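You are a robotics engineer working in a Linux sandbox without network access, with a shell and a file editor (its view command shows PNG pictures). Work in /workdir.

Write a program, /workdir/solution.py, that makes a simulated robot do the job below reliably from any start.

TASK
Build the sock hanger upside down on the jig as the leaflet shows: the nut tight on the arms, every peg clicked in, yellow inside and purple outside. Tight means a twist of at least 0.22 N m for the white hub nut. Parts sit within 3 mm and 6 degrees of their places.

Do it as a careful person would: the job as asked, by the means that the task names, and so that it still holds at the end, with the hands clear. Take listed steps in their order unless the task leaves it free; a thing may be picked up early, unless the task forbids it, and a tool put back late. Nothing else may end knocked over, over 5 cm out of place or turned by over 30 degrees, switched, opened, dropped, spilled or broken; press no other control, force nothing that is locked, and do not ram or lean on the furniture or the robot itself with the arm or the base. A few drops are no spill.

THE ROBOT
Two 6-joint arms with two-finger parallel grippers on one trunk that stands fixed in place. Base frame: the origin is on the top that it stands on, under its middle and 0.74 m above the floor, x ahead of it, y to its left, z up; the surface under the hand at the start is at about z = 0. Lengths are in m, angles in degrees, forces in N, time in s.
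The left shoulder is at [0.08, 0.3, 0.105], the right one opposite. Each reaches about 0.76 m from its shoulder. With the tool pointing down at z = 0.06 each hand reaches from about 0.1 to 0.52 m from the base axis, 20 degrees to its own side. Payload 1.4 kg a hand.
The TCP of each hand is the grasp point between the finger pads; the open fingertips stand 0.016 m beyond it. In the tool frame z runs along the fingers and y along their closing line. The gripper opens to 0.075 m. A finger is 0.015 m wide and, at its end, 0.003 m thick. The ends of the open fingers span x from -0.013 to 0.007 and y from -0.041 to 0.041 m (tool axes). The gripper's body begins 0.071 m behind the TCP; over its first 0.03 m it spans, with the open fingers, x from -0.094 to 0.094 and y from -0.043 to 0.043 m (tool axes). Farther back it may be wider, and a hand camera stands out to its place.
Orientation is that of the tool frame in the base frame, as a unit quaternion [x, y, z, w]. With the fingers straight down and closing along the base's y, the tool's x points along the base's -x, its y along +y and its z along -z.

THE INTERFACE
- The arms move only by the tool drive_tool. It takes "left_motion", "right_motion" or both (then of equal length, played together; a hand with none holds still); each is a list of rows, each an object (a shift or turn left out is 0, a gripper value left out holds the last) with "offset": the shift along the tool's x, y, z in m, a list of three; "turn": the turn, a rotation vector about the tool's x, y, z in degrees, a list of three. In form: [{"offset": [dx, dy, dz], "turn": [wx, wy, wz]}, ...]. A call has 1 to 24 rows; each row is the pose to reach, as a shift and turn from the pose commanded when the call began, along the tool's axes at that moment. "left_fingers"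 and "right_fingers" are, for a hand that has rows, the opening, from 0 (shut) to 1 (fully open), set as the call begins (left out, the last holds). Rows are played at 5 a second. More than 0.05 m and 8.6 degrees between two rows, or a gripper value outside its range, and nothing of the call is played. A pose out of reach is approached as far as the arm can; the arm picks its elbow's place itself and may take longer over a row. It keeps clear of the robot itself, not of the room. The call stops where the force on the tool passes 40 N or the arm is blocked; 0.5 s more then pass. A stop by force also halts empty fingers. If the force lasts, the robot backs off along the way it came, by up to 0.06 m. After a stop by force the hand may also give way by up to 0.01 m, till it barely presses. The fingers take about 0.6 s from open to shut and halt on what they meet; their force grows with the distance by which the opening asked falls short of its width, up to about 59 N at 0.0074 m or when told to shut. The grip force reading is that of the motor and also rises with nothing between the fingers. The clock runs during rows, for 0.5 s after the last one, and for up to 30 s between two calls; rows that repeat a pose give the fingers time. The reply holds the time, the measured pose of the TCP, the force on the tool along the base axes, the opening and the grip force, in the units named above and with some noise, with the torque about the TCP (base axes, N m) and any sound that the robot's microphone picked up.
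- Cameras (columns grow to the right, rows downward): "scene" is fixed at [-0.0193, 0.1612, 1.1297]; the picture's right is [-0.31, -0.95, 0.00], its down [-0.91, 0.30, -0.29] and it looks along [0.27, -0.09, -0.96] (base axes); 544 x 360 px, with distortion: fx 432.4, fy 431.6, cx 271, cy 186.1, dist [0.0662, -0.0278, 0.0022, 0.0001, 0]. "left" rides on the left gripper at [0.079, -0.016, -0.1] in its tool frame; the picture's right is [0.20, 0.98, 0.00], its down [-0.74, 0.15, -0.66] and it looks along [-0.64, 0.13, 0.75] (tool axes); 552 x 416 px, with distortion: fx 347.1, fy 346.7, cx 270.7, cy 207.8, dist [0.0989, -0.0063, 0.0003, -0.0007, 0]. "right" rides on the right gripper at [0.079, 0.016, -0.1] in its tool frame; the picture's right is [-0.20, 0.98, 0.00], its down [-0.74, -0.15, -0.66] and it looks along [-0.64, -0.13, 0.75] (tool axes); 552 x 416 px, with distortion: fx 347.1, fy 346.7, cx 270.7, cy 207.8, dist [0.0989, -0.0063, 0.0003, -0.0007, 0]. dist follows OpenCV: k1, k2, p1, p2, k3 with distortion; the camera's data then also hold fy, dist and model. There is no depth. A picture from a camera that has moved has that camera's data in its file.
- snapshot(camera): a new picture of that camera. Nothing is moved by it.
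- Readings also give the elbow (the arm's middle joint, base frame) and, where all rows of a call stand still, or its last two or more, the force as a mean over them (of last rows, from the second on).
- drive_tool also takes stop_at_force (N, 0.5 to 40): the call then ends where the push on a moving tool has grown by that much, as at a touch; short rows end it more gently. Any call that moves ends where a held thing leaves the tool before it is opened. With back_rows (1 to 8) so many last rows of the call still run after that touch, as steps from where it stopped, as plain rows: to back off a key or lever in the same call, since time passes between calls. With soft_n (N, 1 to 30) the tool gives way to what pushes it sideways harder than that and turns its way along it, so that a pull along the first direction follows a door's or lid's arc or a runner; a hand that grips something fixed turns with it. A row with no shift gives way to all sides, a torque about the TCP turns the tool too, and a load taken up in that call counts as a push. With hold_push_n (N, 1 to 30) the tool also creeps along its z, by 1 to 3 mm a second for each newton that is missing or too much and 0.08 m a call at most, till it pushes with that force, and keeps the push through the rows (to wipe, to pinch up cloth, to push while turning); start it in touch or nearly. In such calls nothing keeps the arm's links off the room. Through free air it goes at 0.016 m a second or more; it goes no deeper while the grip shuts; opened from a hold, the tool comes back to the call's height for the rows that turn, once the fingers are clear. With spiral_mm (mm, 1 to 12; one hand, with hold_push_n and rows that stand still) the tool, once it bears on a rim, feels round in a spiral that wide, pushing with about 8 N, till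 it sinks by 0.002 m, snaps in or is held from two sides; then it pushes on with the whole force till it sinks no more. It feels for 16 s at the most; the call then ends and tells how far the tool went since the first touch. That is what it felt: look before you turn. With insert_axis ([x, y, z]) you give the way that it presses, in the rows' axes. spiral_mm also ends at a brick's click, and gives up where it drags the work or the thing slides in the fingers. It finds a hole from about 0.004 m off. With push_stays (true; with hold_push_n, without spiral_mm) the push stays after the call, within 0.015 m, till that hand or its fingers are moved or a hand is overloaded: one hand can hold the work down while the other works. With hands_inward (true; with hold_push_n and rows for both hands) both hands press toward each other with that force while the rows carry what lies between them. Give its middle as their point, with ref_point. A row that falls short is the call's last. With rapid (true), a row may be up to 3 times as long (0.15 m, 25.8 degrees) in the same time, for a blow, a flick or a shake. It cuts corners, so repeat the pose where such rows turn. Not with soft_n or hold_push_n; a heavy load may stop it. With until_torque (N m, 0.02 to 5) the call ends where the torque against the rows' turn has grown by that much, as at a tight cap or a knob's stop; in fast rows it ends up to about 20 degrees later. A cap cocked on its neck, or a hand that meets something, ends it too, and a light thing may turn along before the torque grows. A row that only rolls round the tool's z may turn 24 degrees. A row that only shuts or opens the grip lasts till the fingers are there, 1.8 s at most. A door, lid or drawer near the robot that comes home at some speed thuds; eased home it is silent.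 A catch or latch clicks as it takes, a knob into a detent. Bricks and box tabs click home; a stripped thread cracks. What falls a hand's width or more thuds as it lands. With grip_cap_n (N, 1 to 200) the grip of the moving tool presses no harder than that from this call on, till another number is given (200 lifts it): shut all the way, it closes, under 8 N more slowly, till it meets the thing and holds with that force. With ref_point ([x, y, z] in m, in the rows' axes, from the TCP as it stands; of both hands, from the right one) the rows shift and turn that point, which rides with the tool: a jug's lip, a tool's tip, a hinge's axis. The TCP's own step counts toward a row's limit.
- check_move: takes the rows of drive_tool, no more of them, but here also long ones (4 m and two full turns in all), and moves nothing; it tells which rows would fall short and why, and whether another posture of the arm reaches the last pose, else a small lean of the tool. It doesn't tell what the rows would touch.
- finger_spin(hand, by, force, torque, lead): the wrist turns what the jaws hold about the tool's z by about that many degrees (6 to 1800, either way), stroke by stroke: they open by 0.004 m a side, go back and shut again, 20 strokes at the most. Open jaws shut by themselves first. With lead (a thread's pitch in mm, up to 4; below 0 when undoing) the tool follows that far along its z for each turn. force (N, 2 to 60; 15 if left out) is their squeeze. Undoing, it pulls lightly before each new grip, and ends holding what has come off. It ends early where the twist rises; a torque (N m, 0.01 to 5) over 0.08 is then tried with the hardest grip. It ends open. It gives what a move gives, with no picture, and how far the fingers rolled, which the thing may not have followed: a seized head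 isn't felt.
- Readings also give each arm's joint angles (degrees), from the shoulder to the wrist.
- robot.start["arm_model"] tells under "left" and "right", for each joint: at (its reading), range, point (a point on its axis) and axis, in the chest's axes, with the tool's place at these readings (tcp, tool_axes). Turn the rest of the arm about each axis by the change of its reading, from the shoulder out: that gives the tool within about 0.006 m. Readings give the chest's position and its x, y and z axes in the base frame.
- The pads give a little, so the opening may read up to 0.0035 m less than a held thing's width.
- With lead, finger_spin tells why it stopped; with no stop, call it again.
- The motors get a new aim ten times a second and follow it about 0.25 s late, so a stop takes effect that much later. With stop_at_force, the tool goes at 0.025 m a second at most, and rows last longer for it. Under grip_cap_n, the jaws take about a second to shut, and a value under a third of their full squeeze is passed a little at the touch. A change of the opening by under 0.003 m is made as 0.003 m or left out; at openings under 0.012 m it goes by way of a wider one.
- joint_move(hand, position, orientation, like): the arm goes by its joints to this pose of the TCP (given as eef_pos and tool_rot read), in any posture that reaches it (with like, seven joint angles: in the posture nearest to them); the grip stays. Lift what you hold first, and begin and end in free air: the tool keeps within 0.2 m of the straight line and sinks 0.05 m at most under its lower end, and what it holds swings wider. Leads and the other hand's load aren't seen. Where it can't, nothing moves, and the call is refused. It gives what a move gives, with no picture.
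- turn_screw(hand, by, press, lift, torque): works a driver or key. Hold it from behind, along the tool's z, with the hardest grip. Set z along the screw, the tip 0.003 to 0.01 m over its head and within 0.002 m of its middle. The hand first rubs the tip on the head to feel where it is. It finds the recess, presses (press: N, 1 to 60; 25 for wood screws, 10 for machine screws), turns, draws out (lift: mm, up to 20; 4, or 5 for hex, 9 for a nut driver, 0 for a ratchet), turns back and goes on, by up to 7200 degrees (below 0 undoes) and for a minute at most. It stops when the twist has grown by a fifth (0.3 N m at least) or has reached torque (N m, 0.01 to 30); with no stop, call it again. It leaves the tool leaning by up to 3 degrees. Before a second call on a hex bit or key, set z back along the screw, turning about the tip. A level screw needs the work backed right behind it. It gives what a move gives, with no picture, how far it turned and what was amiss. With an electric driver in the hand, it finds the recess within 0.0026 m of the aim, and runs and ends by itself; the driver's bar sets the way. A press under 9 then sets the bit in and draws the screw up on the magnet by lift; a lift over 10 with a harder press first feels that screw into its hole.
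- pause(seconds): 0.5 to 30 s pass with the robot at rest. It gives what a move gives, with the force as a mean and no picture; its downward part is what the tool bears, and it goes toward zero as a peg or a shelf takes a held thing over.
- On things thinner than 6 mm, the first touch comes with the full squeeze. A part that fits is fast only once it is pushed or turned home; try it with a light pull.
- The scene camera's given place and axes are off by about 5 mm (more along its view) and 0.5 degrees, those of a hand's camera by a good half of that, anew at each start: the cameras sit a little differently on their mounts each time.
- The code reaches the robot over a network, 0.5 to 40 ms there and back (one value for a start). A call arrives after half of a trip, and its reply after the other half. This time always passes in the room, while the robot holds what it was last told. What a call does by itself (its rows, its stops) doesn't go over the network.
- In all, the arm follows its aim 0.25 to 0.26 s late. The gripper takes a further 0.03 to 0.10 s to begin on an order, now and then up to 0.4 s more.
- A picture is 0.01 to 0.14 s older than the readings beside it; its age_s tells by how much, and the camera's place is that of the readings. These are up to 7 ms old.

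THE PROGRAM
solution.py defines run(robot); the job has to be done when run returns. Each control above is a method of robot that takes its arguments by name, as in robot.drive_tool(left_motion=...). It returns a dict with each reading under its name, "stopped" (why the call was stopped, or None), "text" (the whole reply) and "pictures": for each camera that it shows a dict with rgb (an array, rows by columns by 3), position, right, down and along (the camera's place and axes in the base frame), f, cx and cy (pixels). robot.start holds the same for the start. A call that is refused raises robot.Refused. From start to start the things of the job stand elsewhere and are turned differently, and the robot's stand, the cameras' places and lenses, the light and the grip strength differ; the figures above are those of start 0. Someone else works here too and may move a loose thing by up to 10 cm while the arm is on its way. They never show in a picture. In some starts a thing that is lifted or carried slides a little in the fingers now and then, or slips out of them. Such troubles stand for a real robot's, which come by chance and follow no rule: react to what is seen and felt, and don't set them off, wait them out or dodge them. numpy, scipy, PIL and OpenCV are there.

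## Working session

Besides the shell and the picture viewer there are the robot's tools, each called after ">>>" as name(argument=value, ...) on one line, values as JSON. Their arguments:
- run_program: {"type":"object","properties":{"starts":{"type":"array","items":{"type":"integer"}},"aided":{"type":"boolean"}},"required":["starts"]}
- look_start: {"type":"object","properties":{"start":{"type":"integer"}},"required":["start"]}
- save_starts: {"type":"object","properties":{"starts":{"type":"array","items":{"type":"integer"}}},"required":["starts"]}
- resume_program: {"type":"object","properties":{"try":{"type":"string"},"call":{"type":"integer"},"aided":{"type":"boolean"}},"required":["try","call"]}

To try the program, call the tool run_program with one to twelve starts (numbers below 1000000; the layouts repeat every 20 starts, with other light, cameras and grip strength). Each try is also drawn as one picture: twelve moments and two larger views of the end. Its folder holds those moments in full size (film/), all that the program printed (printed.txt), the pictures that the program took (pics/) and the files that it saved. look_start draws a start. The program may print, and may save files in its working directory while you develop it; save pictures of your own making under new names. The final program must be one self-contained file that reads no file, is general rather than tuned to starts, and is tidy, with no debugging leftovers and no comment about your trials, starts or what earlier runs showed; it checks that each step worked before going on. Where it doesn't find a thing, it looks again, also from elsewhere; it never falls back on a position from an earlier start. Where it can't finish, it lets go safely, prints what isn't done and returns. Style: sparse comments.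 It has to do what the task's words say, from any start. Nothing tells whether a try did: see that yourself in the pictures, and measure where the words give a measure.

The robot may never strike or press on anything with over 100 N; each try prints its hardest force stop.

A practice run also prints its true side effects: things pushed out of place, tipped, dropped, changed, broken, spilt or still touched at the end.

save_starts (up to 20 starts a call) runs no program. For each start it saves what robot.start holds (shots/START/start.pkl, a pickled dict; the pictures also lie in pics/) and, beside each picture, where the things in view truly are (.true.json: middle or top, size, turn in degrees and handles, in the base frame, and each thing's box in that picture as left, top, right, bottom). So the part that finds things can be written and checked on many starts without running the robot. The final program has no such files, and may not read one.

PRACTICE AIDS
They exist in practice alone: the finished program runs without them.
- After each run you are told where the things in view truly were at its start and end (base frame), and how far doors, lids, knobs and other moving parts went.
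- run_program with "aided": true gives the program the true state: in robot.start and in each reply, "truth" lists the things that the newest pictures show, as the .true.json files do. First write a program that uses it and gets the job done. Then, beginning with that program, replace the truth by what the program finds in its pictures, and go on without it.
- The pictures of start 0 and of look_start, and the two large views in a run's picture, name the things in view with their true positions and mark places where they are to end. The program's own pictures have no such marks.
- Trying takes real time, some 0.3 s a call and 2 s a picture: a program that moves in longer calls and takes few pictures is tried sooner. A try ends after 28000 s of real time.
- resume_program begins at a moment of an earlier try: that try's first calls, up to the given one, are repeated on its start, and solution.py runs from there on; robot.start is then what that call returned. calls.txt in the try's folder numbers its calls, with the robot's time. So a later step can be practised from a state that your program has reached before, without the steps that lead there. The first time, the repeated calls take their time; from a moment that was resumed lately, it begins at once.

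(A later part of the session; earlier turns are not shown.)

```bash
cd /workdir; cat src/task.py
```

```text
# ----------------------------------------------------------------- the job

GRIP_PLAY = spread(0.6, 0.3, 0.6, 0.5, 2, 0.5)
SEAT_PLAY = {HUB: spread(0.4, 0.4, 0.1, 0.2, 0.2, 1), ARM: spread(0.4, 0.4, 0.1, 0.4, 0.2, 1.5),
             NUT: spread(0.3, 0.3, 3, 1, 1, 1), PEG: spread(0.3, 0.3, 0.2, 1, 1, 3)}
RELEASE_PLAY = spread(0.7, 0.7, 1.2, 0.4, 1.5, 2)
SWING = spread(0.1, 0.1, 0, 0, 0, 1.2)
ENTERED = {HUB: 0.004, ARM: 0.0028, NUT: 0.007, PEG: 0.0025}
MOUTH = 0.003, 0.0086  # how high a peg stands that is in its hole but not clicked in
TAPS = [0 * UP] * 2 + [0.002 * direction(yaw) for yaw in (0, 180, 60, 240, 120, 300)]
DRAG_FORCE, CLICK_FORCES = 3, np.arange(3, 34, 1.5).reshape(-1, 3)
NUT_START, PITCH, NUT_GAPE = 0.027, 0.002, 0.046
TIGHT = 0.5  # N m as read, which includes up to 0.15 of joint friction
FULL_GRIP, LIGHT_GRIP = 200, 14
STRAIGHT, HUB_PLAY = 0.6, 1.5


class Builder:
    def __init__(self, robot):
        self.world = World(Belief())
        self.hands = left, right = [Hand(robot, self.world, side) for side in SIDE]
        left.other, right.other = right, left
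        self.lookout = Lookout(self.world, self.hands)
        self.look, self.sight = self.lookout.look, self.lookout.sight
        self.tight = False

    def approach(self, part, hand, grasp):
        """Bring the open fingers up to a part, and return the pose at which they are to shut."""
        planned = part.pose

        def tool(back):
            if not part.known or (np.array(gap(part.pose, planned)) > (0.008, 6)).any():
                raise Stale(f"the {part} lies otherwise than thought")
            return part.pose @ grasp.entry @ pose(None, (0, 0, -back))

        if not (part.parent or self.sight(part, [hand])):
            self.world.lose(part)
        hand.travel(tool(STANDOFF), grasp.opening)
        try:
            self.look(hand)
            hand.settle(tool(0.018), 0.0015)
            self.look(hand)
            return tool(0)
        except Setback:
            hand.back_off()
            raise

    def pick(self, part, hand, grasp):
        goal, rise = self.approach(part, hand, grasp), self.world.sunk(part) + HOVER
        width = grasp.opening
        try:
            hand.slide(goal, 0.005)
            hand.settle(goal, 0.002)
            if gap(hand.pose, goal)[0] > 0.005:
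                raise Setback(f"the fingers did not get round the {part}")
            with contextlib.suppress(Setback):
                hand.set_fingers(grasp.width + 0.004)
            before = hand.pose
            width = hand.set_fingers(0.0, rows=4, grip_cap_n=FULL_GRIP)
            note("gripped", part, width, grasp.width, gap(hand.pose, goal))  # DEV
            if not -0.004 < width - grasp.width < 0.002:
                raise Setback(f"the grip on the {part} failed")
        except Setback:
            hand.set_fingers(grasp.opening)
            part.unsettle(4)
            hand.back_off()
            if width < 0.002:
                self.world.lose(part)
            raise
        self.world.former_places.append(part.centre)
        part.hand_to(hand)
        slip = part.local @ grasp.tool
        slip = pose(rotation(rotvec(slip[:3, :3]) * (0, 1, 0)), slip[:3, 3] * (1, 0, 1))
        part.local = slip @ inv(grasp.tool)
        dragged = np.r_[(inv(before) @ hand.pose)[:3, 3], 0, 0, 0]
        part.loosen(GRIP_PLAY + np.outer(dragged, dragged) / 2, hand.pose)
        if grasp.entry is not grasp.tool:
            part.put(hand.pose @ inv(grasp.tool), SLIP + 4 * GRIP_PLAY, hand.pose, hand)
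        hand.load = part
        part.held_in = hand.picture() if part.kind is PEG and grasp.entry is grasp.tool else None
        hand.slide(shifted(hand.pose, UP * rise), 0.005)
        # A peg's outline is easily mistaken among the others, so it is measured over its seat.
        if not part.held_in:
            self.look(hand)
        elif (view := hand.picture()).repeats(part.held_in, part):
            part.held_in = view

    def drag(self, part, hand, start, shift):
        """Press on a part with the shut fingertips and draw it along the table."""
        planned = part.pose
        hand.travel(shifted(start, 0.02 * UP), 0.0)
        self.look(hand)
        if not part.known or gap(part.pose, planned)[0] > 0.008:
            raise Stale(f"the {part} lies otherwise than thought")
        start = pose(start[:3, :3], apply(part.pose @ inv(planned), start[:3, 3]))
        hand.settle(shifted(start, 0.008 * UP), 0.0015)
        shares = np.r_[[0] * 5, np.arange(0, 1, 0.005 / np.linalg.norm(shift)), [1] * 5]
        forces = DRAG_FORCE * np.interp(range(len(shares)), np.r_[0, 4, -4, -1] % len(shares),
                                        (0, 1, 1, 0))
        try:
            hand.push([shifted(start, share * shift) for share in shares],
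                      apply(hand.pose, (0, 0, 0.016)), forces)
        finally:
            part.lay(shifted(part.pose, (hand.pose - start)[:3, 3] * (1, 1, 0)), 10, 15)
            self.world.lose(part)
            hand.slide(shifted(hand.pose, 0.02 * UP))
        self.look(hand)

    def hover(self, part, hand, seat):
        """Hold the part over its seat, high enough for the camera to see how it is held."""
        room = Room(hand)
        tools = [shifted(seat.pose, UP * (seat.depth + HOVER * k)) @ inv(part.local)
                 for k in range(1, 7)]
        hand.travel(min(tools, key=lambda T: (
            self.world.obscured(hand, T) + 3 * T[2, 3] + (room.pose_clearance(T) < 0.002))))
        self.watch(hand, seat)

    def insert(self, part, hand, seat):
        """Lower the part into its seat; where it lands on the rim, try again close by."""
        def tool(height):
            return shifted(seat.pose, aside + height * UP) @ inv(part.local)

        def miss():
            return part.pose[:3, 3] - seat.pose[:3, 3]

        clicks, presses, last = seat.clicks, [5, 6, 7], np.inf
        hand.sounds = ""
        for tap, aside in enumerate(TAPS @ about(UP, heading(hand.pose[:3, 0])).T):
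            hand.slide(tool(seat.depth + 0.005), 0.005)
            if tap % 3 == 2:
                part.held_in = None
            self.watch(hand, seat)
            hand.settle(tool(seat.depth + 0.004), 0.0006 if seat.depth else 0.002)
            for aim in np.arange(miss()[2] - 0.015, -0.015, -0.015).clip(0):
                hand.slide(tool(aim), 0.003)
                if miss()[2] > aim + 0.005:
                    break
            if not seat.depth:
                return True
            hand.push(tool(max(miss()[2] - 0.005, 0)), part.pose[:3, 3],
                      [2.5] * (len(SHAKE) - 2) + [1, 1], shake=True)
            self.watch(hand, seat)
            note("down", aside * 1000, miss() * 1000)  # DEV
            height = miss()[2]
            on_rim = height > seat.depth or abs(height - last) < 0.0004
            if clicks and MOUTH[0] < height < MOUTH[1] and math.hypot(*miss()[:2]) < 0.004:
                self.click(hand, shifted(tool(0), (miss() - aside) * (1, 1, 0)), presses.pop(0))
                on_rim = True
            if "snap" in hand.sounds if clicks else height < ENTERED[part.kind]:
                return True
            if part.kind is PEG and on_rim and 0.001 < abs(seat.depth - miss()[2]) < 0.009:
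                self.world.touch(part, seat.holder, seat.depth - miss()[2])
            if not presses or height < -0.003:
                break
            last = miss()[2]
            hand.slide(shifted(hand.pose, UP * max(seat.depth + 0.004 - last, 0.003)), 0.005)
        return False

    def watch(self, hand, seat):
        """Look at a seat, bearing in mind that a mounted arm swings at a touch."""
        if seat.holder.kind is ARM:
            seat.holder.loosen(SWING)
        return self.look(hand)

    def click(self, hand, T, stages):
        """Press the held peg ever harder until it snaps in."""
        peg = hand.load
        with contextlib.suppress(Setback):
            for forces in CLICK_FORCES[:stages]:
                hand.push(T, peg.pose[:3, 3], forces)
                if "snap" in hand.sounds or hand.thrust() > 30:
                    break
            top = forces[-1]
            hand.push(T, peg.pose[:3, 3], [top + 1, *np.linspace(top + 2, 1, 7), 1])
        if hand.thrust() > 7:
            hand.relax()
        note("click", forces[-1], hand.sounds.count("snap"))  # DEV

    def set_down(self, part, hand, seat):
        grip = part.local
        self.hover(part, hand, seat)
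        if (np.array(gap(part.local, grip)) > (0.004, 4)).any():
            raise Stale(f"the {part} has slid in the fingers")
        try:
            if not self.insert(part, hand, seat):
                raise Setback(f"the {part} does not go in")
        except Setback:
            if hand.load:
                part.loosen(SLIP / 4, hand.pose)
                rise = seat.depth + HOVER + seat.pose[2, 3] - part.pose[2, 3]
                hand.slide(shifted(hand.pose, UP * max(rise, 0.005)), 0.005)
            seat.holder.unsettle(1.0)
            hand.doubt(0.03)
            raise
        hand.load = part.held_in = None
        part.hand_to(seat.holder)
        if seat.depth:
            part.loosen(RELEASE_PLAY)
        else:
            part.lay(seat.pose, 4, 5)
        if part.kind is PEG and seat.depth:
            self.seat(part, seat)
        opening = hand.posture.opening + LET_GO
        if not seat.steady:
            self.topple(part, hand)
        hand.set_fingers(opening)
        hand.back_off()
        view = self.watch(hand, seat)
        if seat.depth and part.kind is not PEG:
            self.confirm(part, seat, view)

    def topple(self, part, hand):
        """Ease the grip on a part that stands on an edge, and draw it over towards the hand."""
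        hand.push(hand.pose, hand.pose[:3, 3], [1, 2, 2.5])
        self.world.lose(part)
        hand.set_fingers(hand.posture.opening + LET_GO / 2)
        hand.slide(shifted(hand.pose, -0.025 * hand.pose[:3, 2] * (1, 1, 0)), 0.002)

    def seat(self, part, seat):
        part.put(seat.pose, SEAT_PLAY[part.kind], parent=seat.holder)
        part.seat = seat if seat.final else None

    def confirm(self, part, seat, view=None):
        """Count a part as mounted once it is seen to sit in its seat."""
        if not (view and part.seen_in is view or part.known and self.sight(part)):
            self.world.lose(part)
            raise Setback(f"the {part} is not in its place")
        shift, turn = gap(part.pose, seat.pose)[0], angle(part.pose[:3, 0], seat.pose[:3, 0])
        note("seated", part, (part.pose - seat.pose)[:3, 3] * 1000, turn)  # DEV
        if shift > ENTERED[part.kind] + 0.001 or turn > (2.5 if part.kind is ARM else 6):
            raise Setback(f"the {part} sits askew")
        self.seat(part, seat)

    def install(self, part, seats, shunned, failures):
        """Bring a part to one of the seats, putting it down on the way as often as needed."""
        move = None
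        for _ in range(14):
            self.lookout.search([part], 8)
            if not part.known:
                raise Setback(f"the {part} was not found")
            planner, last = Planner(self.hands, part, shunned), move
            stops = last.stops if last else []
            weary = planner.held and not last and failures in (2, 4, 6)
            move = (weary and planner.rest_at(planner.rests()) or planner.roll_over()
                    or planner.best(seats, stops) or planner.held and planner.unload(stops))
            if not move:
                self.make_reachable(part, planner, failures)
                continue
            note("move", part, move)  # DEV
            if planner.held and last and last.seat.final and not move.seat.final:
                shunned.append((last.hand, last.grasp))
            try:
                if planner.held:
                    self.set_down(part, move.hand, move.seat)
                else:
                    self.pick(part, move.hand, move.grasp)
            except Stale:
                note("stale", sys.exc_info()[1])  # DEV
                continue
            except Setback:
                shunned.append((move.hand, move.grasp))
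                raise
            if part.seat:
                return
        raise Setback(f"the {part} does not stay as it is put")

    def make_reachable(self, part, planner, failures):
        """Drag a part that can't be gripped; before it comes to that, see how it really lies."""
        drag = failures > 1 and not part.parent and planner.drag(0.05 * (failures < 4))
        note("drag", drag and drag[2:])  # DEV
        if drag:
            with contextlib.suppress(Stale):
                self.drag(part, drag.hand, drag.start, drag.shift)
            return
        part.clearest = 0.0
        if not (planner.held or self.sight(part)):
            self.world.lose(part)
        raise Setback(f"the {part} can't be reached")

    def fill(self, parts, places):
        """Fill each place, a list of equally good seats, with one of the parts."""
        world = self.world
        shunned, failures = {part: [] for part in parts}, dict.fromkeys(parts, 0)
        while free := [part for part in parts if not part.seat]:
            empty = [place for place in places if not any(
                part.seat and gap(part.pose, place[0].pose)[0] < 0.01 for part in parts)]
            part, ready = free[0], [hand.load for hand in self.hands if hand.load]
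            try:
                if not ready:
                    self.lookout.search(free, 3 if any(part.known for part in free) else 12)
                    rank = {part: failures[part] // 2 - (world.support(part.centre) > 0.05)
                            for part in free if part.known}
                    ready = [part for part in rank if rank[part] == min(rank.values())]
                if not ready:
                    raise Setback(f"the {part} was not found")
                part, seats = next_pair(self.hands, ready, empty)
                self.install(part, seats, shunned[part], failures[part])
            except Setback:
                note("setback", sys.exc_info()[1])  # DEV
                failures[part] += 1
                if failures[part] > 8:
                    raise

    def recheck(self, parts):
        """Look at the mounted parts once more; those that have left their seats count as loose."""
        for part in parts:
            seat, part.seat = part.seat, None
            part.loosen(RELEASE_PLAY)
            with contextlib.suppress(Setback):
                self.confirm(part, seat)
        return all(part.seat for part in parts)

    def nut_height(self):
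        return (inv(self.world.hub.pose) @ self.world.nut.pose)[2, 3]

    def about_stud(self, T, deg):
        """The pose T after it has been screwed down with the nut by so many degrees."""
        hub = self.world.hub.pose
        return shifted(spun(T, hub[:3, 2], -deg, hub[:3, 3]), -UP * PITCH * deg / 360)

    def swing(self, hand, start, first, last, push=0.0, **options):
        turns = np.linspace(first, last, int(abs(last - first) / 7) + 2)[1:]
        hand.push([self.about_stud(start, deg) for deg in turns], self.world.nut.centre,
                  [push] * len(turns), **options)

    def stroke_plan(self):
        """The hand, its grip on the nut and the sweep of the longest turning stroke."""
        world, options = self.world, []
        turns = np.arange(0, 720, 10)
        drop = self.nut_height() - ARM_HEIGHT / 1000
        for hand, lean in itertools.product(self.hands, range(-40, 41, 10)):
            room = Room(hand, [world.nut, world.hub])
            grasp = next(pinches((0, 0, 0), direction(90), -UP, [lean], 34.4, floor=8))
            grips = [flat(0, 0, 0, -deg) @ grasp.tool for deg in turns[:36]]
            fine = [all(hand.solve(U)[1] > 4 for U in (T, T @ flat(0, 0, -STANDOFF, 0)))
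                    and room.pose_clearance(shifted(T, -drop * UP), NUT_GAPE) > 0.002
                    for T in world.nut.pose @ grips] * 2
            for k, grip in enumerate(grips):
                sweep = min(10 * (fine[k:] + [False]).index(False) - 10, 165)
                options.append((sweep - 1.5 * abs(lean), hand, grip, sweep))
        _, hand, grip, sweep = max(options, key=lambda option: (option[3] > 20, option[0]))
        if sweep <= 20:
            raise Setback("the nut can't be reached for turning")
        return hand, grip, sweep

    def stroke(self, hand, start, sweep, firm):
        """Turn the nut until it resists; a firm stroke goes in small steps, up to full torque."""
        hand.set_fingers(0.0, rows=4, grip_cap_n=FULL_GRIP if firm else LIGHT_GRIP)
        if not firm:
            with contextlib.suppress(Setback):
                self.swing(hand, start, 0, sweep, 1.0, until_torque=0.12)
                return False
            return True
        deg, torques, tight = 0, np.zeros(1), False
        while deg < sweep and not tight:
            deg += np.interp(torques[-1], (0.2, TIGHT), (3, 1))
            hand.push(self.about_stud(start, deg), self.world.nut.centre, [1, 1])
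            torques = np.append(torques, hand.reply[f"{hand.side}_moment"][2])
            # A weak grip slips round the nut a little short of the full torque.
            tight = sum(torques >= TIGHT) >= 3 or sum(torques >= 0.8 * TIGHT) >= 12
        note("torques", torques)  # DEV
        hand.push(self.about_stud(start, deg - torques[-1] * 6), self.world.nut.centre, [1, 1])
        return tight

    def screw(self):
        """Run the nut down onto the arms and tighten it."""
        nut, firm = self.world.nut, False
        hand, grip, sweep = self.stroke_plan()
        hand.travel(nut.pose @ grip @ flat(0, 0, -STANDOFF, 0), NUT_GAPE)
        self.look(hand)
        for _ in range(8 + 3200 // sweep):
            start = nut.pose @ grip
            hand.slide(start, 0.005)
            hand.settle(start, 0.001)
            try:
                resisted = self.stroke(hand, start, sweep, firm)
            finally:
                hand.set_fingers(NUT_GAPE)
            self.swing(hand, start, wrap(heading(start[:3, 1]) - heading(hand.pose[:3, 1])), 0)
            hand.resync()
            nut.loosen(spread(0.1, 0.1, 1.5, 0.3, 0.3, 0))
            self.look(hand)
            note("stroke", sweep, firm, resisted, self.nut_height())  # DEV
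            if firm and resisted:
                break
            firm = resisted
        else:
            raise Setback("the nut does not come tight")
        hand.back_off()
        note("tight", self.nut_height())  # DEV
        if self.nut_height() > ARM_HEIGHT / 1000 + 0.002:
            raise Setback("the nut binds above the arms")
        self.tight = True

    def skew(self, part):
        """How many degrees the hub stands off its slot, or an arm's outer hole off its line."""
        turn = inv(part.seat.local) @ part.local if part.kind is ARM else pose(part.local[:3, :3])
        return wrap(heading(apply(turn, (PEG_HOLES["purple"] / 1000, 0, 0))), 60)

    def strays(self):
        """How far (mm) each outer hole lies off its line, by the hub and by the jig."""
        own = np.radians([self.skew(arm) for arm in self.world.arms]) * PEG_HOLES["purple"]
        shared = math.radians(self.skew(self.world.hub)) * (PIN_RADIUS + PEG_HOLES["purple"])
        return np.array([own, own + shared])

    def gauge(self, arm):
        self.world.hub.loosen(SEAT_PLAY[HUB] / 10)
        arm.loosen(SWING)
        self.sight(arm)
        note("swung", self.skew(arm), self.skew(self.world.hub))  # DEV
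        return self.skew(arm)

    def steer(self, peg, hub_skew, arm_skew):
        """Take an outer peg and swing it until the hub and its arm stand at these angles."""
        hub, arm = self.world.hub, peg.parent
        move = Planner(self.hands, peg).plan([Seat(peg, np.eye(4), 0.0, True)])
        if move is None:
            raise Setback("an outer peg can't be reached")
        hand, grasp = move.hand, move.grasp
        aim = self.approach(peg, hand, grasp)
        goal = spun(aim, UP, arm_skew - self.skew(arm), arm.pose[:3, 3])
        goal = spun(goal, UP, hub_skew - self.skew(hub), hub.pose[:3, 3])
        way = arm.pose[:3, 1] * np.sign(arm.pose[:3, 1] @ (goal - aim)[:3, 3])
        try:
            hand.slide(aim, 0.005)
            hand.settle(aim, 0.001)
            hand.set_fingers(0.0, rows=4, grip_cap_n=LIGHT_GRIP)
            for _ in range(8):
                left = way @ (goal - hand.pose)[:3, 3]
                if left < 0.0002:
                    break
                aim = pose(goal[:3, :3], aim[:3, 3] + way * np.clip(left, 0.001, 0.0025))
                hand.trace([aim])
            hand.slide(hand.pose)
        finally:
            hub.loosen(SEAT_PLAY[HUB])
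            hand.set_fingers(grasp.opening)
            hand.back_off()

    def straighten(self, pegs):
        """Swing the pegs' arms into line with the hub, aiming past it by what they spring back."""
        lead = 0.4
        for peg, attempt in itertools.product(pegs, range(3)):
            skew = self.skew(peg.parent)
            if abs(skew) > STRAIGHT + 0.15 * attempt:
                way = -np.sign(skew)  # the hub turns to the end of its play before the arm gives
                play = max(HUB_PLAY, way * self.skew(self.world.hub))
                with contextlib.suppress(Setback):
                    self.steer(peg, way * play, way * lead)
                    lead = np.clip(lead - 0.6 * way * self.gauge(peg.parent), 0, 1.5)

    def square(self, pegs):
        """Turn the whole star into line with the jig."""
        for peg in pegs[:3]:
            own, total = self.strays()
            if abs(total.min() + total.max()) < 1.2:
                break
            best = -math.degrees((own.min() + own.max()) / 2 / (PIN_RADIUS + PEG_HOLES["purple"]))
            with contextlib.suppress(Setback):
                self.steer(peg, best, self.skew(peg.parent))
            self.gauge(peg.parent)

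    def align(self):
        outer = [peg for peg in self.world.pegs if peg.colour == "purple"]
        for limit in (1.6, 2.0, 2.3, np.inf):
            for peg in outer:
                self.gauge(peg.parent)
            note("strays", self.strays().ravel())  # DEV
            if abs(self.strays()).max() < limit:
                break
            self.straighten(outer)
            self.square(sorted(outer, key=lambda peg: abs(self.skew(peg.parent))))

    def mount(self, parts, places):
        for _ in range(3):
            self.fill(parts, places)
            if self.recheck(parts):
                return
        self.fill(parts, places)

    def build(self):
        world = self.world
        self.lookout.survey()
        self.lookout.calibrate()
        # Tightening turns the hub to the end of its play, so it is set down halfway there.
        self.fill([world.hub], [[Seat(world.jig, flat(0, 0, JIG_TOP / 1000, yaw - 0.7), 0.058, True)
                                 for yaw in (0, 180)]])
        self.mount(world.arms, [
            [Seat(world.hub, flat(*direction(yaw) * PIN_RADIUS / 1000, yaw), 0.009, True)]
            for yaw in range(0, 360, 60)])
        self.fill([world.nut], [[Seat(world.hub, flat(0, 0, NUT_START, yaw), 0.014, True)
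                                 for yaw in range(0, 360, 15)]])
        note("mark")  # DEV
        for attempt in itertools.count(1):
            try:
                if not self.tight:
                    self.screw()
                break
            except Setback:
                note("setback", sys.exc_info()[1])  # DEV
                if attempt > 2:
                    raise
        for part in (world.hub, *world.arms):
            part.loosen(SEAT_PLAY[part.kind])
        for colour, x in PEG_HOLES.items():
            self.fill([peg for peg in world.pegs if peg.colour == colour], [
                [Seat(arm, flat(x / 1000, 0, ARM_HEIGHT / 1000, yaw), STEM / 1000, True)
                 for yaw in (0, 180)] for arm in world.arms])
        note("mark")  # DEV
        self.align()

    def withdraw(self):
        """Put down whatever is held and take the hands away."""
        for hand in self.hands * 3:
            with contextlib.suppress(Setback):
                if hand.load and (move := Planner(self.hands, hand.load).unload()):
                    self.set_down(hand.load, hand, move.seat)
                hand.park()

    def undone(self):
        faults = [f"{part} not mounted" for part in self.world.parts if not part.seat]
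        if self.tight:
            faults += ["arm out of line"] * sum(abs(self.strays()).max(0) > 3)
        else:
            faults.append("nut not tight")
        return [f"{faults.count(fault)} x {fault}" for fault in dict.fromkeys(faults)]


def run(robot):
    builder = Builder(robot)
    DEV["builder"] = builder  # DEV
    try:
        builder.build()
    except (Setback, ValueError) as trouble:
        print(f"Stopped: {trouble}.")
    finally:
        builder.withdraw()
    if undone := builder.undone():
        print(f"Not done: {', '.join(undone)}.")
    else:
        print(f"The sock hanger is built, true to {abs(builder.strays()).max():.1f} mm.")
```

```bash
cd /workdir; cat src/motion.py; cat src/look.py
```

```text
# ------------------------------------------------------------------ motion

STAND = Shape([lathe([(58, 0), (58, 50), (45, 130)], n=10), box(-120, 30, -30, 30, 0, 700),
               *(lathe([(42, 0), (42, 75)], 60, y, 10) for y in (-300, 300)),
               *(box(20, 90, y - 100, y + 100, 0, 3) for y in (-300, 300))], step=3)
WALL = Shape([box(0, 900, -1500, 1500, 0, 1500)], step=500)
LEVERS = np.radians([0.5, 0.45, 0.4, 0.28, 0.2, 0.14])
PARKED = np.array([-50.0, -15.0, 100.0, 70.0, 90.0, 0.0])
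FRICTION_LAG = np.array([0.15, 0.15, 0.22, 0.16, 0.16, 0.22])
SHAKE = np.outer(np.linspace(0.6, 0, 10) * (-1) ** np.arange(10), (1, 1, -1, 1, -1, 1))
STANDOFF, WIDE_OPEN = 0.03, 0.075
COMPLIANCE = np.array([0.74, 0.77, 0.74, 6.2, 7.0, 6.0])  # degrees per N m


def span(turns):
    """About how far the hand goes when the joints turn by so much."""
    return np.linalg.norm(turns * LEVERS, axis=-1)


@functools.lru_cache(maxsize=None)
def hand_shape(side, opening_mm):
    y = -16 * SIDE[side]
    fingers = [(solid + (0, opening_mm / 2, 0)) * (1, s, 1)
               for solid in FINGER_SOLIDS for s in (1, -1)]
    return Shape([*fingers, box(-99, 8, -47, 47, -103, -59), box(62, 99, y - 19, y + 19, -123, -84),
                  lathe([(35, -205), (35, -103)], x=-44, n=8),
                  box(-10, 62, y - 14, y + 14, -126, -97)], step=1.0)


class Room:
    """All that one arm has to keep clear of, as it is known just now."""

    def __init__(self, hand, skip=()):
        self.hand, world, other = hand, hand.world, hand.other
        items = [(thing.kind.shape, thing.pose, 0.005 * (thing is world.leaflet))
                 for thing in world.present() if thing not in (*skip, hand.load)]
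        parked, self.other_links = other.links(PARKED)
        items += [(STAND, np.eye(4), 0.0), (other.shape(), parked, 0.04)]
        if world.leaflet.known:
            items.append((WALL, world.wall(), 0.0))
        self.items = [(shape, inv(T), apply(T, shape.probes), extra) for shape, T, extra in items]
        self.centres = np.array([apply(T, shape.centre) for shape, T, _ in items])
        self.radii = np.array([shape.radius + extra for shape, _, extra in items])

    def clearance(self, shape, T, cap=0.02):
        back, probes = inv(T), apply(T, shape.probes)
        least = min(cap, probes[:, 2].min())
        bounds = shape.distance(apply(back, self.centres)) - self.radii
        for k in np.flatnonzero(bounds < cap):
            obstacle, into, points, extra = self.items[k]
            least = min(least, obstacle.clearance(apply(into, probes), cap + extra) - extra,
                        shape.clearance(apply(back, points), cap + extra) - extra)
        return least

    def sift(self, tools, opening):
        """A quick, rough test of many tool poses: False where the hand has no room."""
        fine = self.hand.solve(tools)[1] > 4
        pts = apply_each(tools[fine], self.hand.shape(opening).probes[::9])
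        hit = pts[..., 2] < 0
        for (obstacle, into, _, _), centre, radius in zip(self.items, self.centres, self.radii):
            if (np.linalg.norm(tools[fine, :3, 3] - centre, axis=1) < radius + 0.22).any():
                local = apply(into, pts)
                near = ((local > obstacle.low - 0.003) & (local < obstacle.high + 0.003)).all(-1)
                hit[near] |= obstacle.distance(local[near]) < 0.003
        fine[fine] = ~hit.any(1)
        return fine

    def own_clearance(self, tool, links):
        """How far the hand, opened wide, stays from its own upper arm."""
        own = apply(inv(tool), links[:4, None]) - self.hand.shape(WIDE_OPEN).probes
        return (np.linalg.norm(own, axis=2).min(1) - LINK_RADII[:4]).min()

    def can_press(self, T, point, force):
        """Whether the robot takes a command that lies far enough beyond T to press so hard."""
        q = self.hand.solve(T)[0]
        q = q + self.hand.strain(q, point, -force * UP)
        return ((q > JOINT_LOW) & (q < JOINT_HIGH)).all() and (
            self.own_clearance(*self.hand.links(q)) > -0.008)

    def link_clearance(self, links, tool):
        shape = self.hand.shape(WIDE_OPEN)
        apart = np.linalg.norm(links[:, None] - self.other_links, axis=2) - LINK_RADII
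        near = shape.distance(apply(inv(tool), self.other_links))
        least = min((apart.min(1) - LINK_RADII).min() - 0.02, (near - LINK_RADII).min() - 0.02,
                    self.own_clearance(tool, links) - 0.008)
        moving, radii = links[2:], LINK_RADII[2:]
        bounds = np.linalg.norm(moving[:, None] - self.centres, axis=2) - self.radii
        for k in np.flatnonzero(bounds.min(0) < 0.07):
            obstacle, into, _, extra = self.items[k]
            least = min(least, (obstacle.distance(apply(into, moving)) - radii).min() - extra)
        return least

    def pose_clearance(self, T, opening=None, loaded=True):
        q, room = self.hand.solve(T)
        return self.arm_clearance(q, opening, loaded, T) if room > 1 else -1.0

    def arm_clearance(self, q, opening=None, loaded=True, T=None):
        shape, load = self.hand.shape(opening), self.hand.load
        tool, links = self.hand.links(q)
        tool = tool if T is None else T
        least = self.clearance(shape, tool)
        if load and loaded:
            least = min(least, self.clearance(load.kind.shape, tool @ load.local))
        return least if least < -0.005 else min(least, self.link_clearance(links, tool))

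    def route(self, start, goal):
        """Waypoints in joint space; the way may be as tight as its ends only near to them."""
        ends = np.array([start, goal])
        tight = np.array([self.arm_clearance(q) for q in ends]) - 0.001

        def passable(a, b, margin=0.012):
            count = math.ceil(span(b - a) / 0.012) + 1
            order = np.argsort(np.arange(1, count + 1) * 0.618034 % 1) + 0.5
            return all(self.arm_clearance(q)
                       >= min(margin, (tight + 0.2 * (span(q - ends) - 0.03).clip(0)).min())
                       for q in a + np.outer(order / count, b - a))

        if passable(start, goal):
            return [goal]
        return self._hop(ends, passable) or self._burrow(ends, passable)

    def _hop(self, ends, passable):
        """The shortest way through a roadmap whose edges are checked as they are needed."""
        nodes = np.array([*ends, *(q for end in ends for q in self._detours(end, 42)
                                   if passable(q, q))])
        lengths, checked = span(nodes[:, None] - nodes) + 0.05, set()
        for _ in range(600):
            cost, before = dijkstra(lengths, indices=1, return_predecessors=True)
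            if np.isinf(cost[0]):
                break
            path = [0]
            while path[-1] != 1:
                path.append(before[path[-1]])
            for a, b in zip(path, path[1:]):
                if (a, b) not in checked and not passable(nodes[a], nodes[b]):
                    lengths[a, b] = lengths[b, a] = 0
                    break
                checked.add((a, b))
            else:
                return list(nodes[path[1:]])
        return None

    def _burrow(self, ends, passable):
        """A way through narrows, from random trees of short steps that grow until they meet."""
        trees = [[[end]] for end in ends]
        aims = [q for end in ends for q in self._detours(end, 900)]
        for aim in self.hand.world.rng.permutation(aims):
            reached = []
            for tree in trees:
                path = tree[span([branch[-1] for branch in tree] - aim).argmin()]
                for q in np.linspace(path[-1], aim, int(span(aim - path[-1]) / 0.02) + 2)[1:]:
                    if not passable(path[-1], q, 0.006):
                        break
                    tree.append(path := [*path, q])
                else:
                    reached.append(path)
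            if len(reached) == 2:
                return reached[0][1:] + reached[1][-2::-1]
        raise Setback("no clear way")

    def _detours(self, q, count):
        hand, rng = self.hand, self.hand.world.rng
        tool = hand.links(q)[0]
        out = direction(-SIDE[hand.side] * q[0])
        poses = [shifted(tool, d * way) for d in (0.02, 0.05, 0.1) for way in (UP, -tool[:3, 2])]
        poses += [shifted(tool, (0.04 + yaw % 60 / 700) * direction(yaw) + z * UP)
                  for yaw in range(0, 360, 30) for z in (0.01, 0.1)]
        for k in range(count):
            size = rng.uniform(0.2, 1) * (k < 30 or k % 2)
            T = spun(tool, np.cross(out, UP), size * rng.uniform(-10, 45), tool[:3, 3])
            T = spun(T, UP, rng.normal(0, 40) * (k > 30), tool[:3, 3])
            poses.append(shifted(T, size * 0.17 * UP + rng.normal(0, 0.04, 3) * (1, 1, size)))
        joints, room = hand.solve(np.array(poses))
        tucked = [(q[0], *arm, 90, roll) for arm in ((-10, 100, 65), (5, 80, 60), (0, 75, 40))
                  for roll in (q[5], 0)]
        return [*np.array(tucked), *joints[room > 2]][:count]


class Hand(Linkage):
    """Drives one arm to true poses."""

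    def __init__(self, robot, world, side):
        super().__init__(world.belief, side)
        self.robot, self.world = robot, world
        self.reply, self.sounds = robot.start, ""
        self.read(robot.start)
        self.command = self.posture.joints

    def shape(self, opening=None):
        opening = self.posture.opening if opening is None else opening
        return hand_shape(self.side, math.ceil(opening * 500) * 2)

    def solve(self, T):
        return inverse(self.side, inv(self.base) @ T, self.bias)

    def joints_for(self, T):
        q, room = self.solve(T)
        if room < 0:
            raise Setback("out of reach")
        return q + self.bias - self.bias_at(q)

    def call(self, control, **arguments):
        try:
            self.reply = getattr(self.robot, control)(**arguments)
        except self.robot.Refused as refusal:
            raise Setback(str(refusal)) from refusal
        self.read(self.reply)
        self.sounds += str(self.reply.get("heard", ""))
        return self.reply

    def play(self, path, opening=None, **options):
        """Play joint positions as rows."""
        if opening is not None:
            options[f"{self.side}_fingers"] = float(np.clip(opening / WIDE_OPEN, 0, 1))
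        for first in range(0, len(path), 24):
            back = inv(forward(self.side, self.command))
            moves = [back @ forward(self.side, q) for q in path[first:first + 24]]
            options[f"{self.side}_motion"] = [
                {"offset": move[:3, 3].tolist(), "turn": np.degrees(rotvec(move[:3, :3])).tolist()}
                for move in moves]
            reply = self.call("drive_tool", **options)
            self.command = path[first:first + 24][-1]
            short = next((key for key in reply if "reach" in key), None)
            trouble = reply["stopped"] or short
            note("play", self, trouble)  # DEV
            if short:
                self.relax()
            elif trouble:
                self.command = self.posture.joints
            if self.load and self.posture.opening < 0.002:
                trouble = f"the {self.load} slipped out"
                self.world.lose(self.load)
                self.load = None
            if trouble:
                raise Setback(trouble)

    def rows(self, start, goal):
        for count in itertools.count(1):
            path = np.linspace(start, goal, count + 1)
            poses = [forward(self.side, q) for q in path]
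            if (np.array(list(map(gap, poses, poses[1:]))) < (0.035, 7.5)).all():
                return list(path[1:])

    def resync(self):
        """Command the pose outright; rows are relative, so their small errors add up."""
        T = forward(self.side, self.command)
        with contextlib.suppress(Setback):
            self.call("joint_move", hand=self.side, position=T[:3, 3].tolist(),
                      orientation=Rotation.from_matrix(T[:3, :3]).as_quat().tolist(),
                      like=list(self.reply[f"{self.side}_joint angles"]))

    def relax(self):
        """Command the pose that the hand has, until it no longer presses on anything."""
        for _ in range(5):
            self.command = self.posture.joints
            self.resync()
            self.call("pause", seconds=0.5)
            note("relax", self.thrust())  # DEV
            if self.thrust() < 3:
                break

    def thrust(self):
        force = self.reply.get(f"{self.side}_mean force", self.reply[f"{self.side}_ft_force"])
        return np.linalg.norm(force)

    def travel(self, goal, opening=None):
        """Go to a pose or to joint angles by a way that touches nothing."""
        if goal is not PARKED:
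            self.other.park()
        goal = self.joints_for(goal) if np.ndim(goal) == 2 else np.array(goal, float)
        if opening is not None and abs(opening - self.posture.opening) > 0.002:
            self.free_fingers(opening)
        path = [self.command]
        for q in Room(self).route(self.posture.joints, goal):
            path += [*self.rows(path[-1], q), q]
        self.play(path[1:])
        self.resync()

    def free_fingers(self, opening):
        """Set the opening, after drawing back as far as it takes to have room for that."""
        room, widths = Room(self), np.linspace(self.posture.opening, opening, 3)[1:]
        for rise in (0.0, 0.03, 0.06, 0.1):
            for T in (self.pose @ flat(0, 0, -rise, 0), shifted(self.pose, rise * UP)):
                if all(room.pose_clearance(T, width) > 0.005 for width in widths):
                    if rise:
                        self.travel(T)
                    return self.set_fingers(opening, 1)
        self.park()
        return self.set_fingers(opening, 1)

    def park(self):
        if abs(self.posture.joints - PARKED).max() > 3:
            self.travel(PARKED)

    def slide(self, T, pace=0.01, opening=None, **options):
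        """Go straight to a nearby pose, leading each joint by the lag that friction causes."""
        distance, turn = gap(self.pose, T)
        count = math.ceil(max(distance / pace, turn / 5, 0.1))
        self.trace([between(self.pose, T, (k + 1) / count) for k in range(count)],
                   opening, **options)

    def back_off(self):
        for distance in (STANDOFF, STANDOFF / 2):
            with contextlib.suppress(Setback):
                return self.slide(self.pose @ pose(None, (0, 0, -distance)), 0.006)
        return None

    def trace(self, poses, opening=None, **options):
        last, path = self.posture.joints, [self.command]
        lead = np.clip((self.command - last) / FRICTION_LAG, -1, 1)
        for q in map(self.joints_for, poses):
            lead, last = np.clip(lead + (q - last) / 0.05, -1, 1), q
            path += self.rows(path[-1], q + lead * FRICTION_LAG)
        self.play(path[1:] + path[-1:], opening, **options)

    def strain(self, q, point, force):
        """How far the command has to lie beyond q for the soft joints to push at a point."""
        _, points, axes = chain(self.side, q + self.bias)
        J = twists(apply(self.base, points) - point, axes @ self.base[:3, :3].T)
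        return COMPLIANCE * np.degrees(J[:3].T @ force)

    def push(self, poses, point, forces, shake=False, **options):
        """Go through the poses, or stay at one, pressing straight down with each force in turn."""
        path, point = [self.command], apply(inv(self.pose), point)
        for k, T in enumerate(np.broadcast_to(poses, (len(forces), 4, 4))):
            q = self.joints_for(T) + shake * SHAKE[min(k, len(SHAKE) - 1)]
            path += self.rows(path[-1], q + self.strain(q, apply(T, point), -forces[k] * UP))
        self.play(path[1:], **options)

    def settle(self, T, tolerance=0.0006):
        """Shake the joints about a pose, ever less, so that friction leaves them in the middle."""
        for attempt in range(4):
            q = self.joints_for(T)
            if attempt:
                self.command = q + np.clip((self.posture.joints - q) / 2, -0.3, 0.3)
            self.play(self.rows(self.command, q) + list(q + SHAKE * (1 + attempt / 5)))
            note("settle", (T - self.pose)[:3, 3] * 1000)  # DEV
            if np.linalg.norm((T - self.pose)[:3, 3] * (1, 1, 0.15)) < tolerance:
                break

    def sees(self, T, pts):
        """Which points the camera would have in view, past the hand and its load, from T."""
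        pts, eye = apply(inv(T), pts), self.camera.local[:3, 3]
        x, y, z = apply(inv(self.camera.local), pts).T
        shown = (abs(x) < 0.7 * z) & (abs(y) < 0.53 * z)
        for thing in filter(None, (*self.parts, self.load)):
            back = inv(thing.local)
            shown &= ~thing.kind.shape.blocks(apply(back, eye), apply(back, pts))
        return shown

    def set_fingers(self, opening, rows=2, **options):
        self.play([self.command] * rows, opening, **options)
        return self.posture.opening

    def picture(self):
        return View(self.robot.snapshot(camera=self.side)["pictures"][self.side], self)


# ------------------------------------------------------------ looking about

# Azimuth towards the middle, radius, height, lean and roll of the tool.
SWEEP = [(0, 0.24, 0.2, 25, 0), (35, 0.24, 0.2, 25, 0), (65, 0.24, 0.2, 25, 0),
         (65, 0.2, 0.16, 5, 20), (65, 0.18, 0.16, 3, -85), (35, 0.24, 0.16, 5, -30),
         (10, 0.24, 0.16, 5, 60), (-20, 0.24, 0.16, 5, 0), (-35, 0.24, 0.2, 25, 0),
         (-70, 0.22, 0.18, 15, 0), (-65, 0.18, 0.16, 3, 85)]


class Lookout:
    """Moves the hand cameras to where things can be found and measured."""

    def __init__(self, world, hands):
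        self.world, self.hands, self.gazes = world, hands, []

    def survey(self):
        world = self.world
        views = [View(hand.robot.start["pictures"][hand.side], hand) for hand in self.hands]
        for hand in self.hands:
            hand.slide(shifted(spun(hand.pose, (0, 1, 0), -12, hand.pose[:3, 3]), (-0.03, 0, 0.05)))
            hand.resync()
        for offset in (0, 12, -12):
            for hand, (azimuth, radius, z, lean, roll) in itertools.product(self.hands, SWEEP):
                yaw = -(azimuth + offset) * SIDE[hand.side]
                T = downward(hand.foot + radius * direction(yaw) + z * UP, yaw, lean)
                hand.travel(inverse(hand.side, T @ flat(0, 0, 0, roll * SIDE[hand.side]))[0],
                            NEARLY_SHUT)
                views.append(hand.picture())
            world.survey(sorted(views, key=lambda view: view.hand.side))
            DEV.pop('fits', None)  # DEV
            if world.jig.known and world.tray.known and world.leaflet.known:
                return
            views = views[:2]
        raise Setback("the jig, the tray or the leaflet was not found")

    def look(self, hand):
        view = hand.picture()
        self.world.update(view)
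        note("look", view)  # DEV
        return view

    def viewpoints(self, hand, spot):
        """Tool poses that have the spot in view ahead of the fingertips, with their cost."""
        yaw = heading(spot - hand.foot)
        eye, ray = hand.camera.local[:3, 3], hand.camera.local[:3, :3] @ unit((0, -0.36, 1))
        turns = np.array([
            about(direction(yaw + 90), -lean) @ about(direction(yaw), sway)
            @ downward(spot, yaw + roll)[:3, :3] for lean in range(-30, 76, 15)
            for sway in range(-40, 41, 20) for roll in (-100, -50, 0, 50, 100)])
        before = [gaze for aim, gaze in self.gazes[-6:] if np.linalg.norm(aim - spot) < 0.05]
        stale = sum(np.exp(-np.square(turns @ ray - gaze @ ray).sum(1) / 0.15)
                    + 0.6 * np.exp(-np.square(turns - gaze).sum((1, 2)) / 2) for gaze in before)
        lowest = 0.06 if self.world.hub.known and self.world.block.known else 0.125
        for distance in (0.2, 0.25, 0.31, 0.38, 0.46):
            tools = np.array([pose(R, spot - R @ (eye + distance * ray)) for R in turns])
            q, room = hand.solve(tools)
            costs = 10 * distance + stale + 2 * (turns @ ray)[:, 2]
            costs += span(q - hand.posture.joints)
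            costs += 4 * np.linalg.norm(spot - hand.foot)
            for k in np.flatnonzero((room > 5) & (tools[:, 2, 3] > lowest)):
                yield costs[k], hand, tools[k]

    def look_at(self, spot, size, thing=None, hands=None):
        hands = hands or self.hands
        rooms = {hand: Room(hand) for hand in hands}
        others = [t for t in self.world.present() if t is not thing and t.parent not in hands]
        marks = spot + np.vstack([ring(0, 0, 0, 0.01, 4), ring(0, 0, 0, size, 8)])
        options = sorted((option for hand in hands for option in self.viewpoints(hand, spot)),
                         key=lambda option: option[0])
        usable = []
        for cost, hand, T in options:
            if len(usable) > 2 and cost > min(option[0] for option in usable):
                break
            shown = hand.sees(T, marks) & ~screened((T @ hand.camera.local)[:3, 3], marks, others)
            if rooms[hand].pose_clearance(T) > 0.015:
                usable.append((cost + 6 * (1 - shown.mean()), hand, T))
        for _, hand, T in sorted(usable, key=lambda option: option[0])[:3]:
            self.gazes.append((spot, T[:3, :3]))
            with contextlib.suppress(Setback):
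                hand.travel(T, None if hand.load else NEARLY_SHUT)
                return self.look(hand)
        return None

    def sight(self, thing, hands=None):
        """Measure a thing from close by."""
        for attempt in range(4):
            size = min(thing.kind.shape.radius, 0.035)
            view = self.look_at((thing.centre + thing.top) / 2, size, thing, hands)
            if not thing.known or view and thing.seen_in is view:
                return thing.known
            if attempt or not view:
                hands = None
        return False

    def search(self, parts, looks):
        for _ in range(looks):
            if part := next((part for part in parts if not part.known), None):
                spot = self.world.likely_spot(part)
                note("search", part, spot)  # DEV
                self.look_at(spot, part.kind.shape.radius + 0.015)

    def calibrate(self):
        """Show each hand a well-known thing from several sides."""
        world = self.world
        marks = [thing for thing in (*world.arms, *world.pegs) if thing.seen_in]
        for hand in self.hands:
            def handiness(mark):
                company = sum(np.linalg.norm(mark.centre - other.centre) < 0.15 for other in marks)
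                return 0.02 * min(company, 4) - abs(np.linalg.norm(mark.centre - hand.foot) - 0.36)

            mark = max([*marks, world.jig], key=handiness)
            for _ in range(5):
                self.look_at(mark.top, 0.02, mark, [hand])
```

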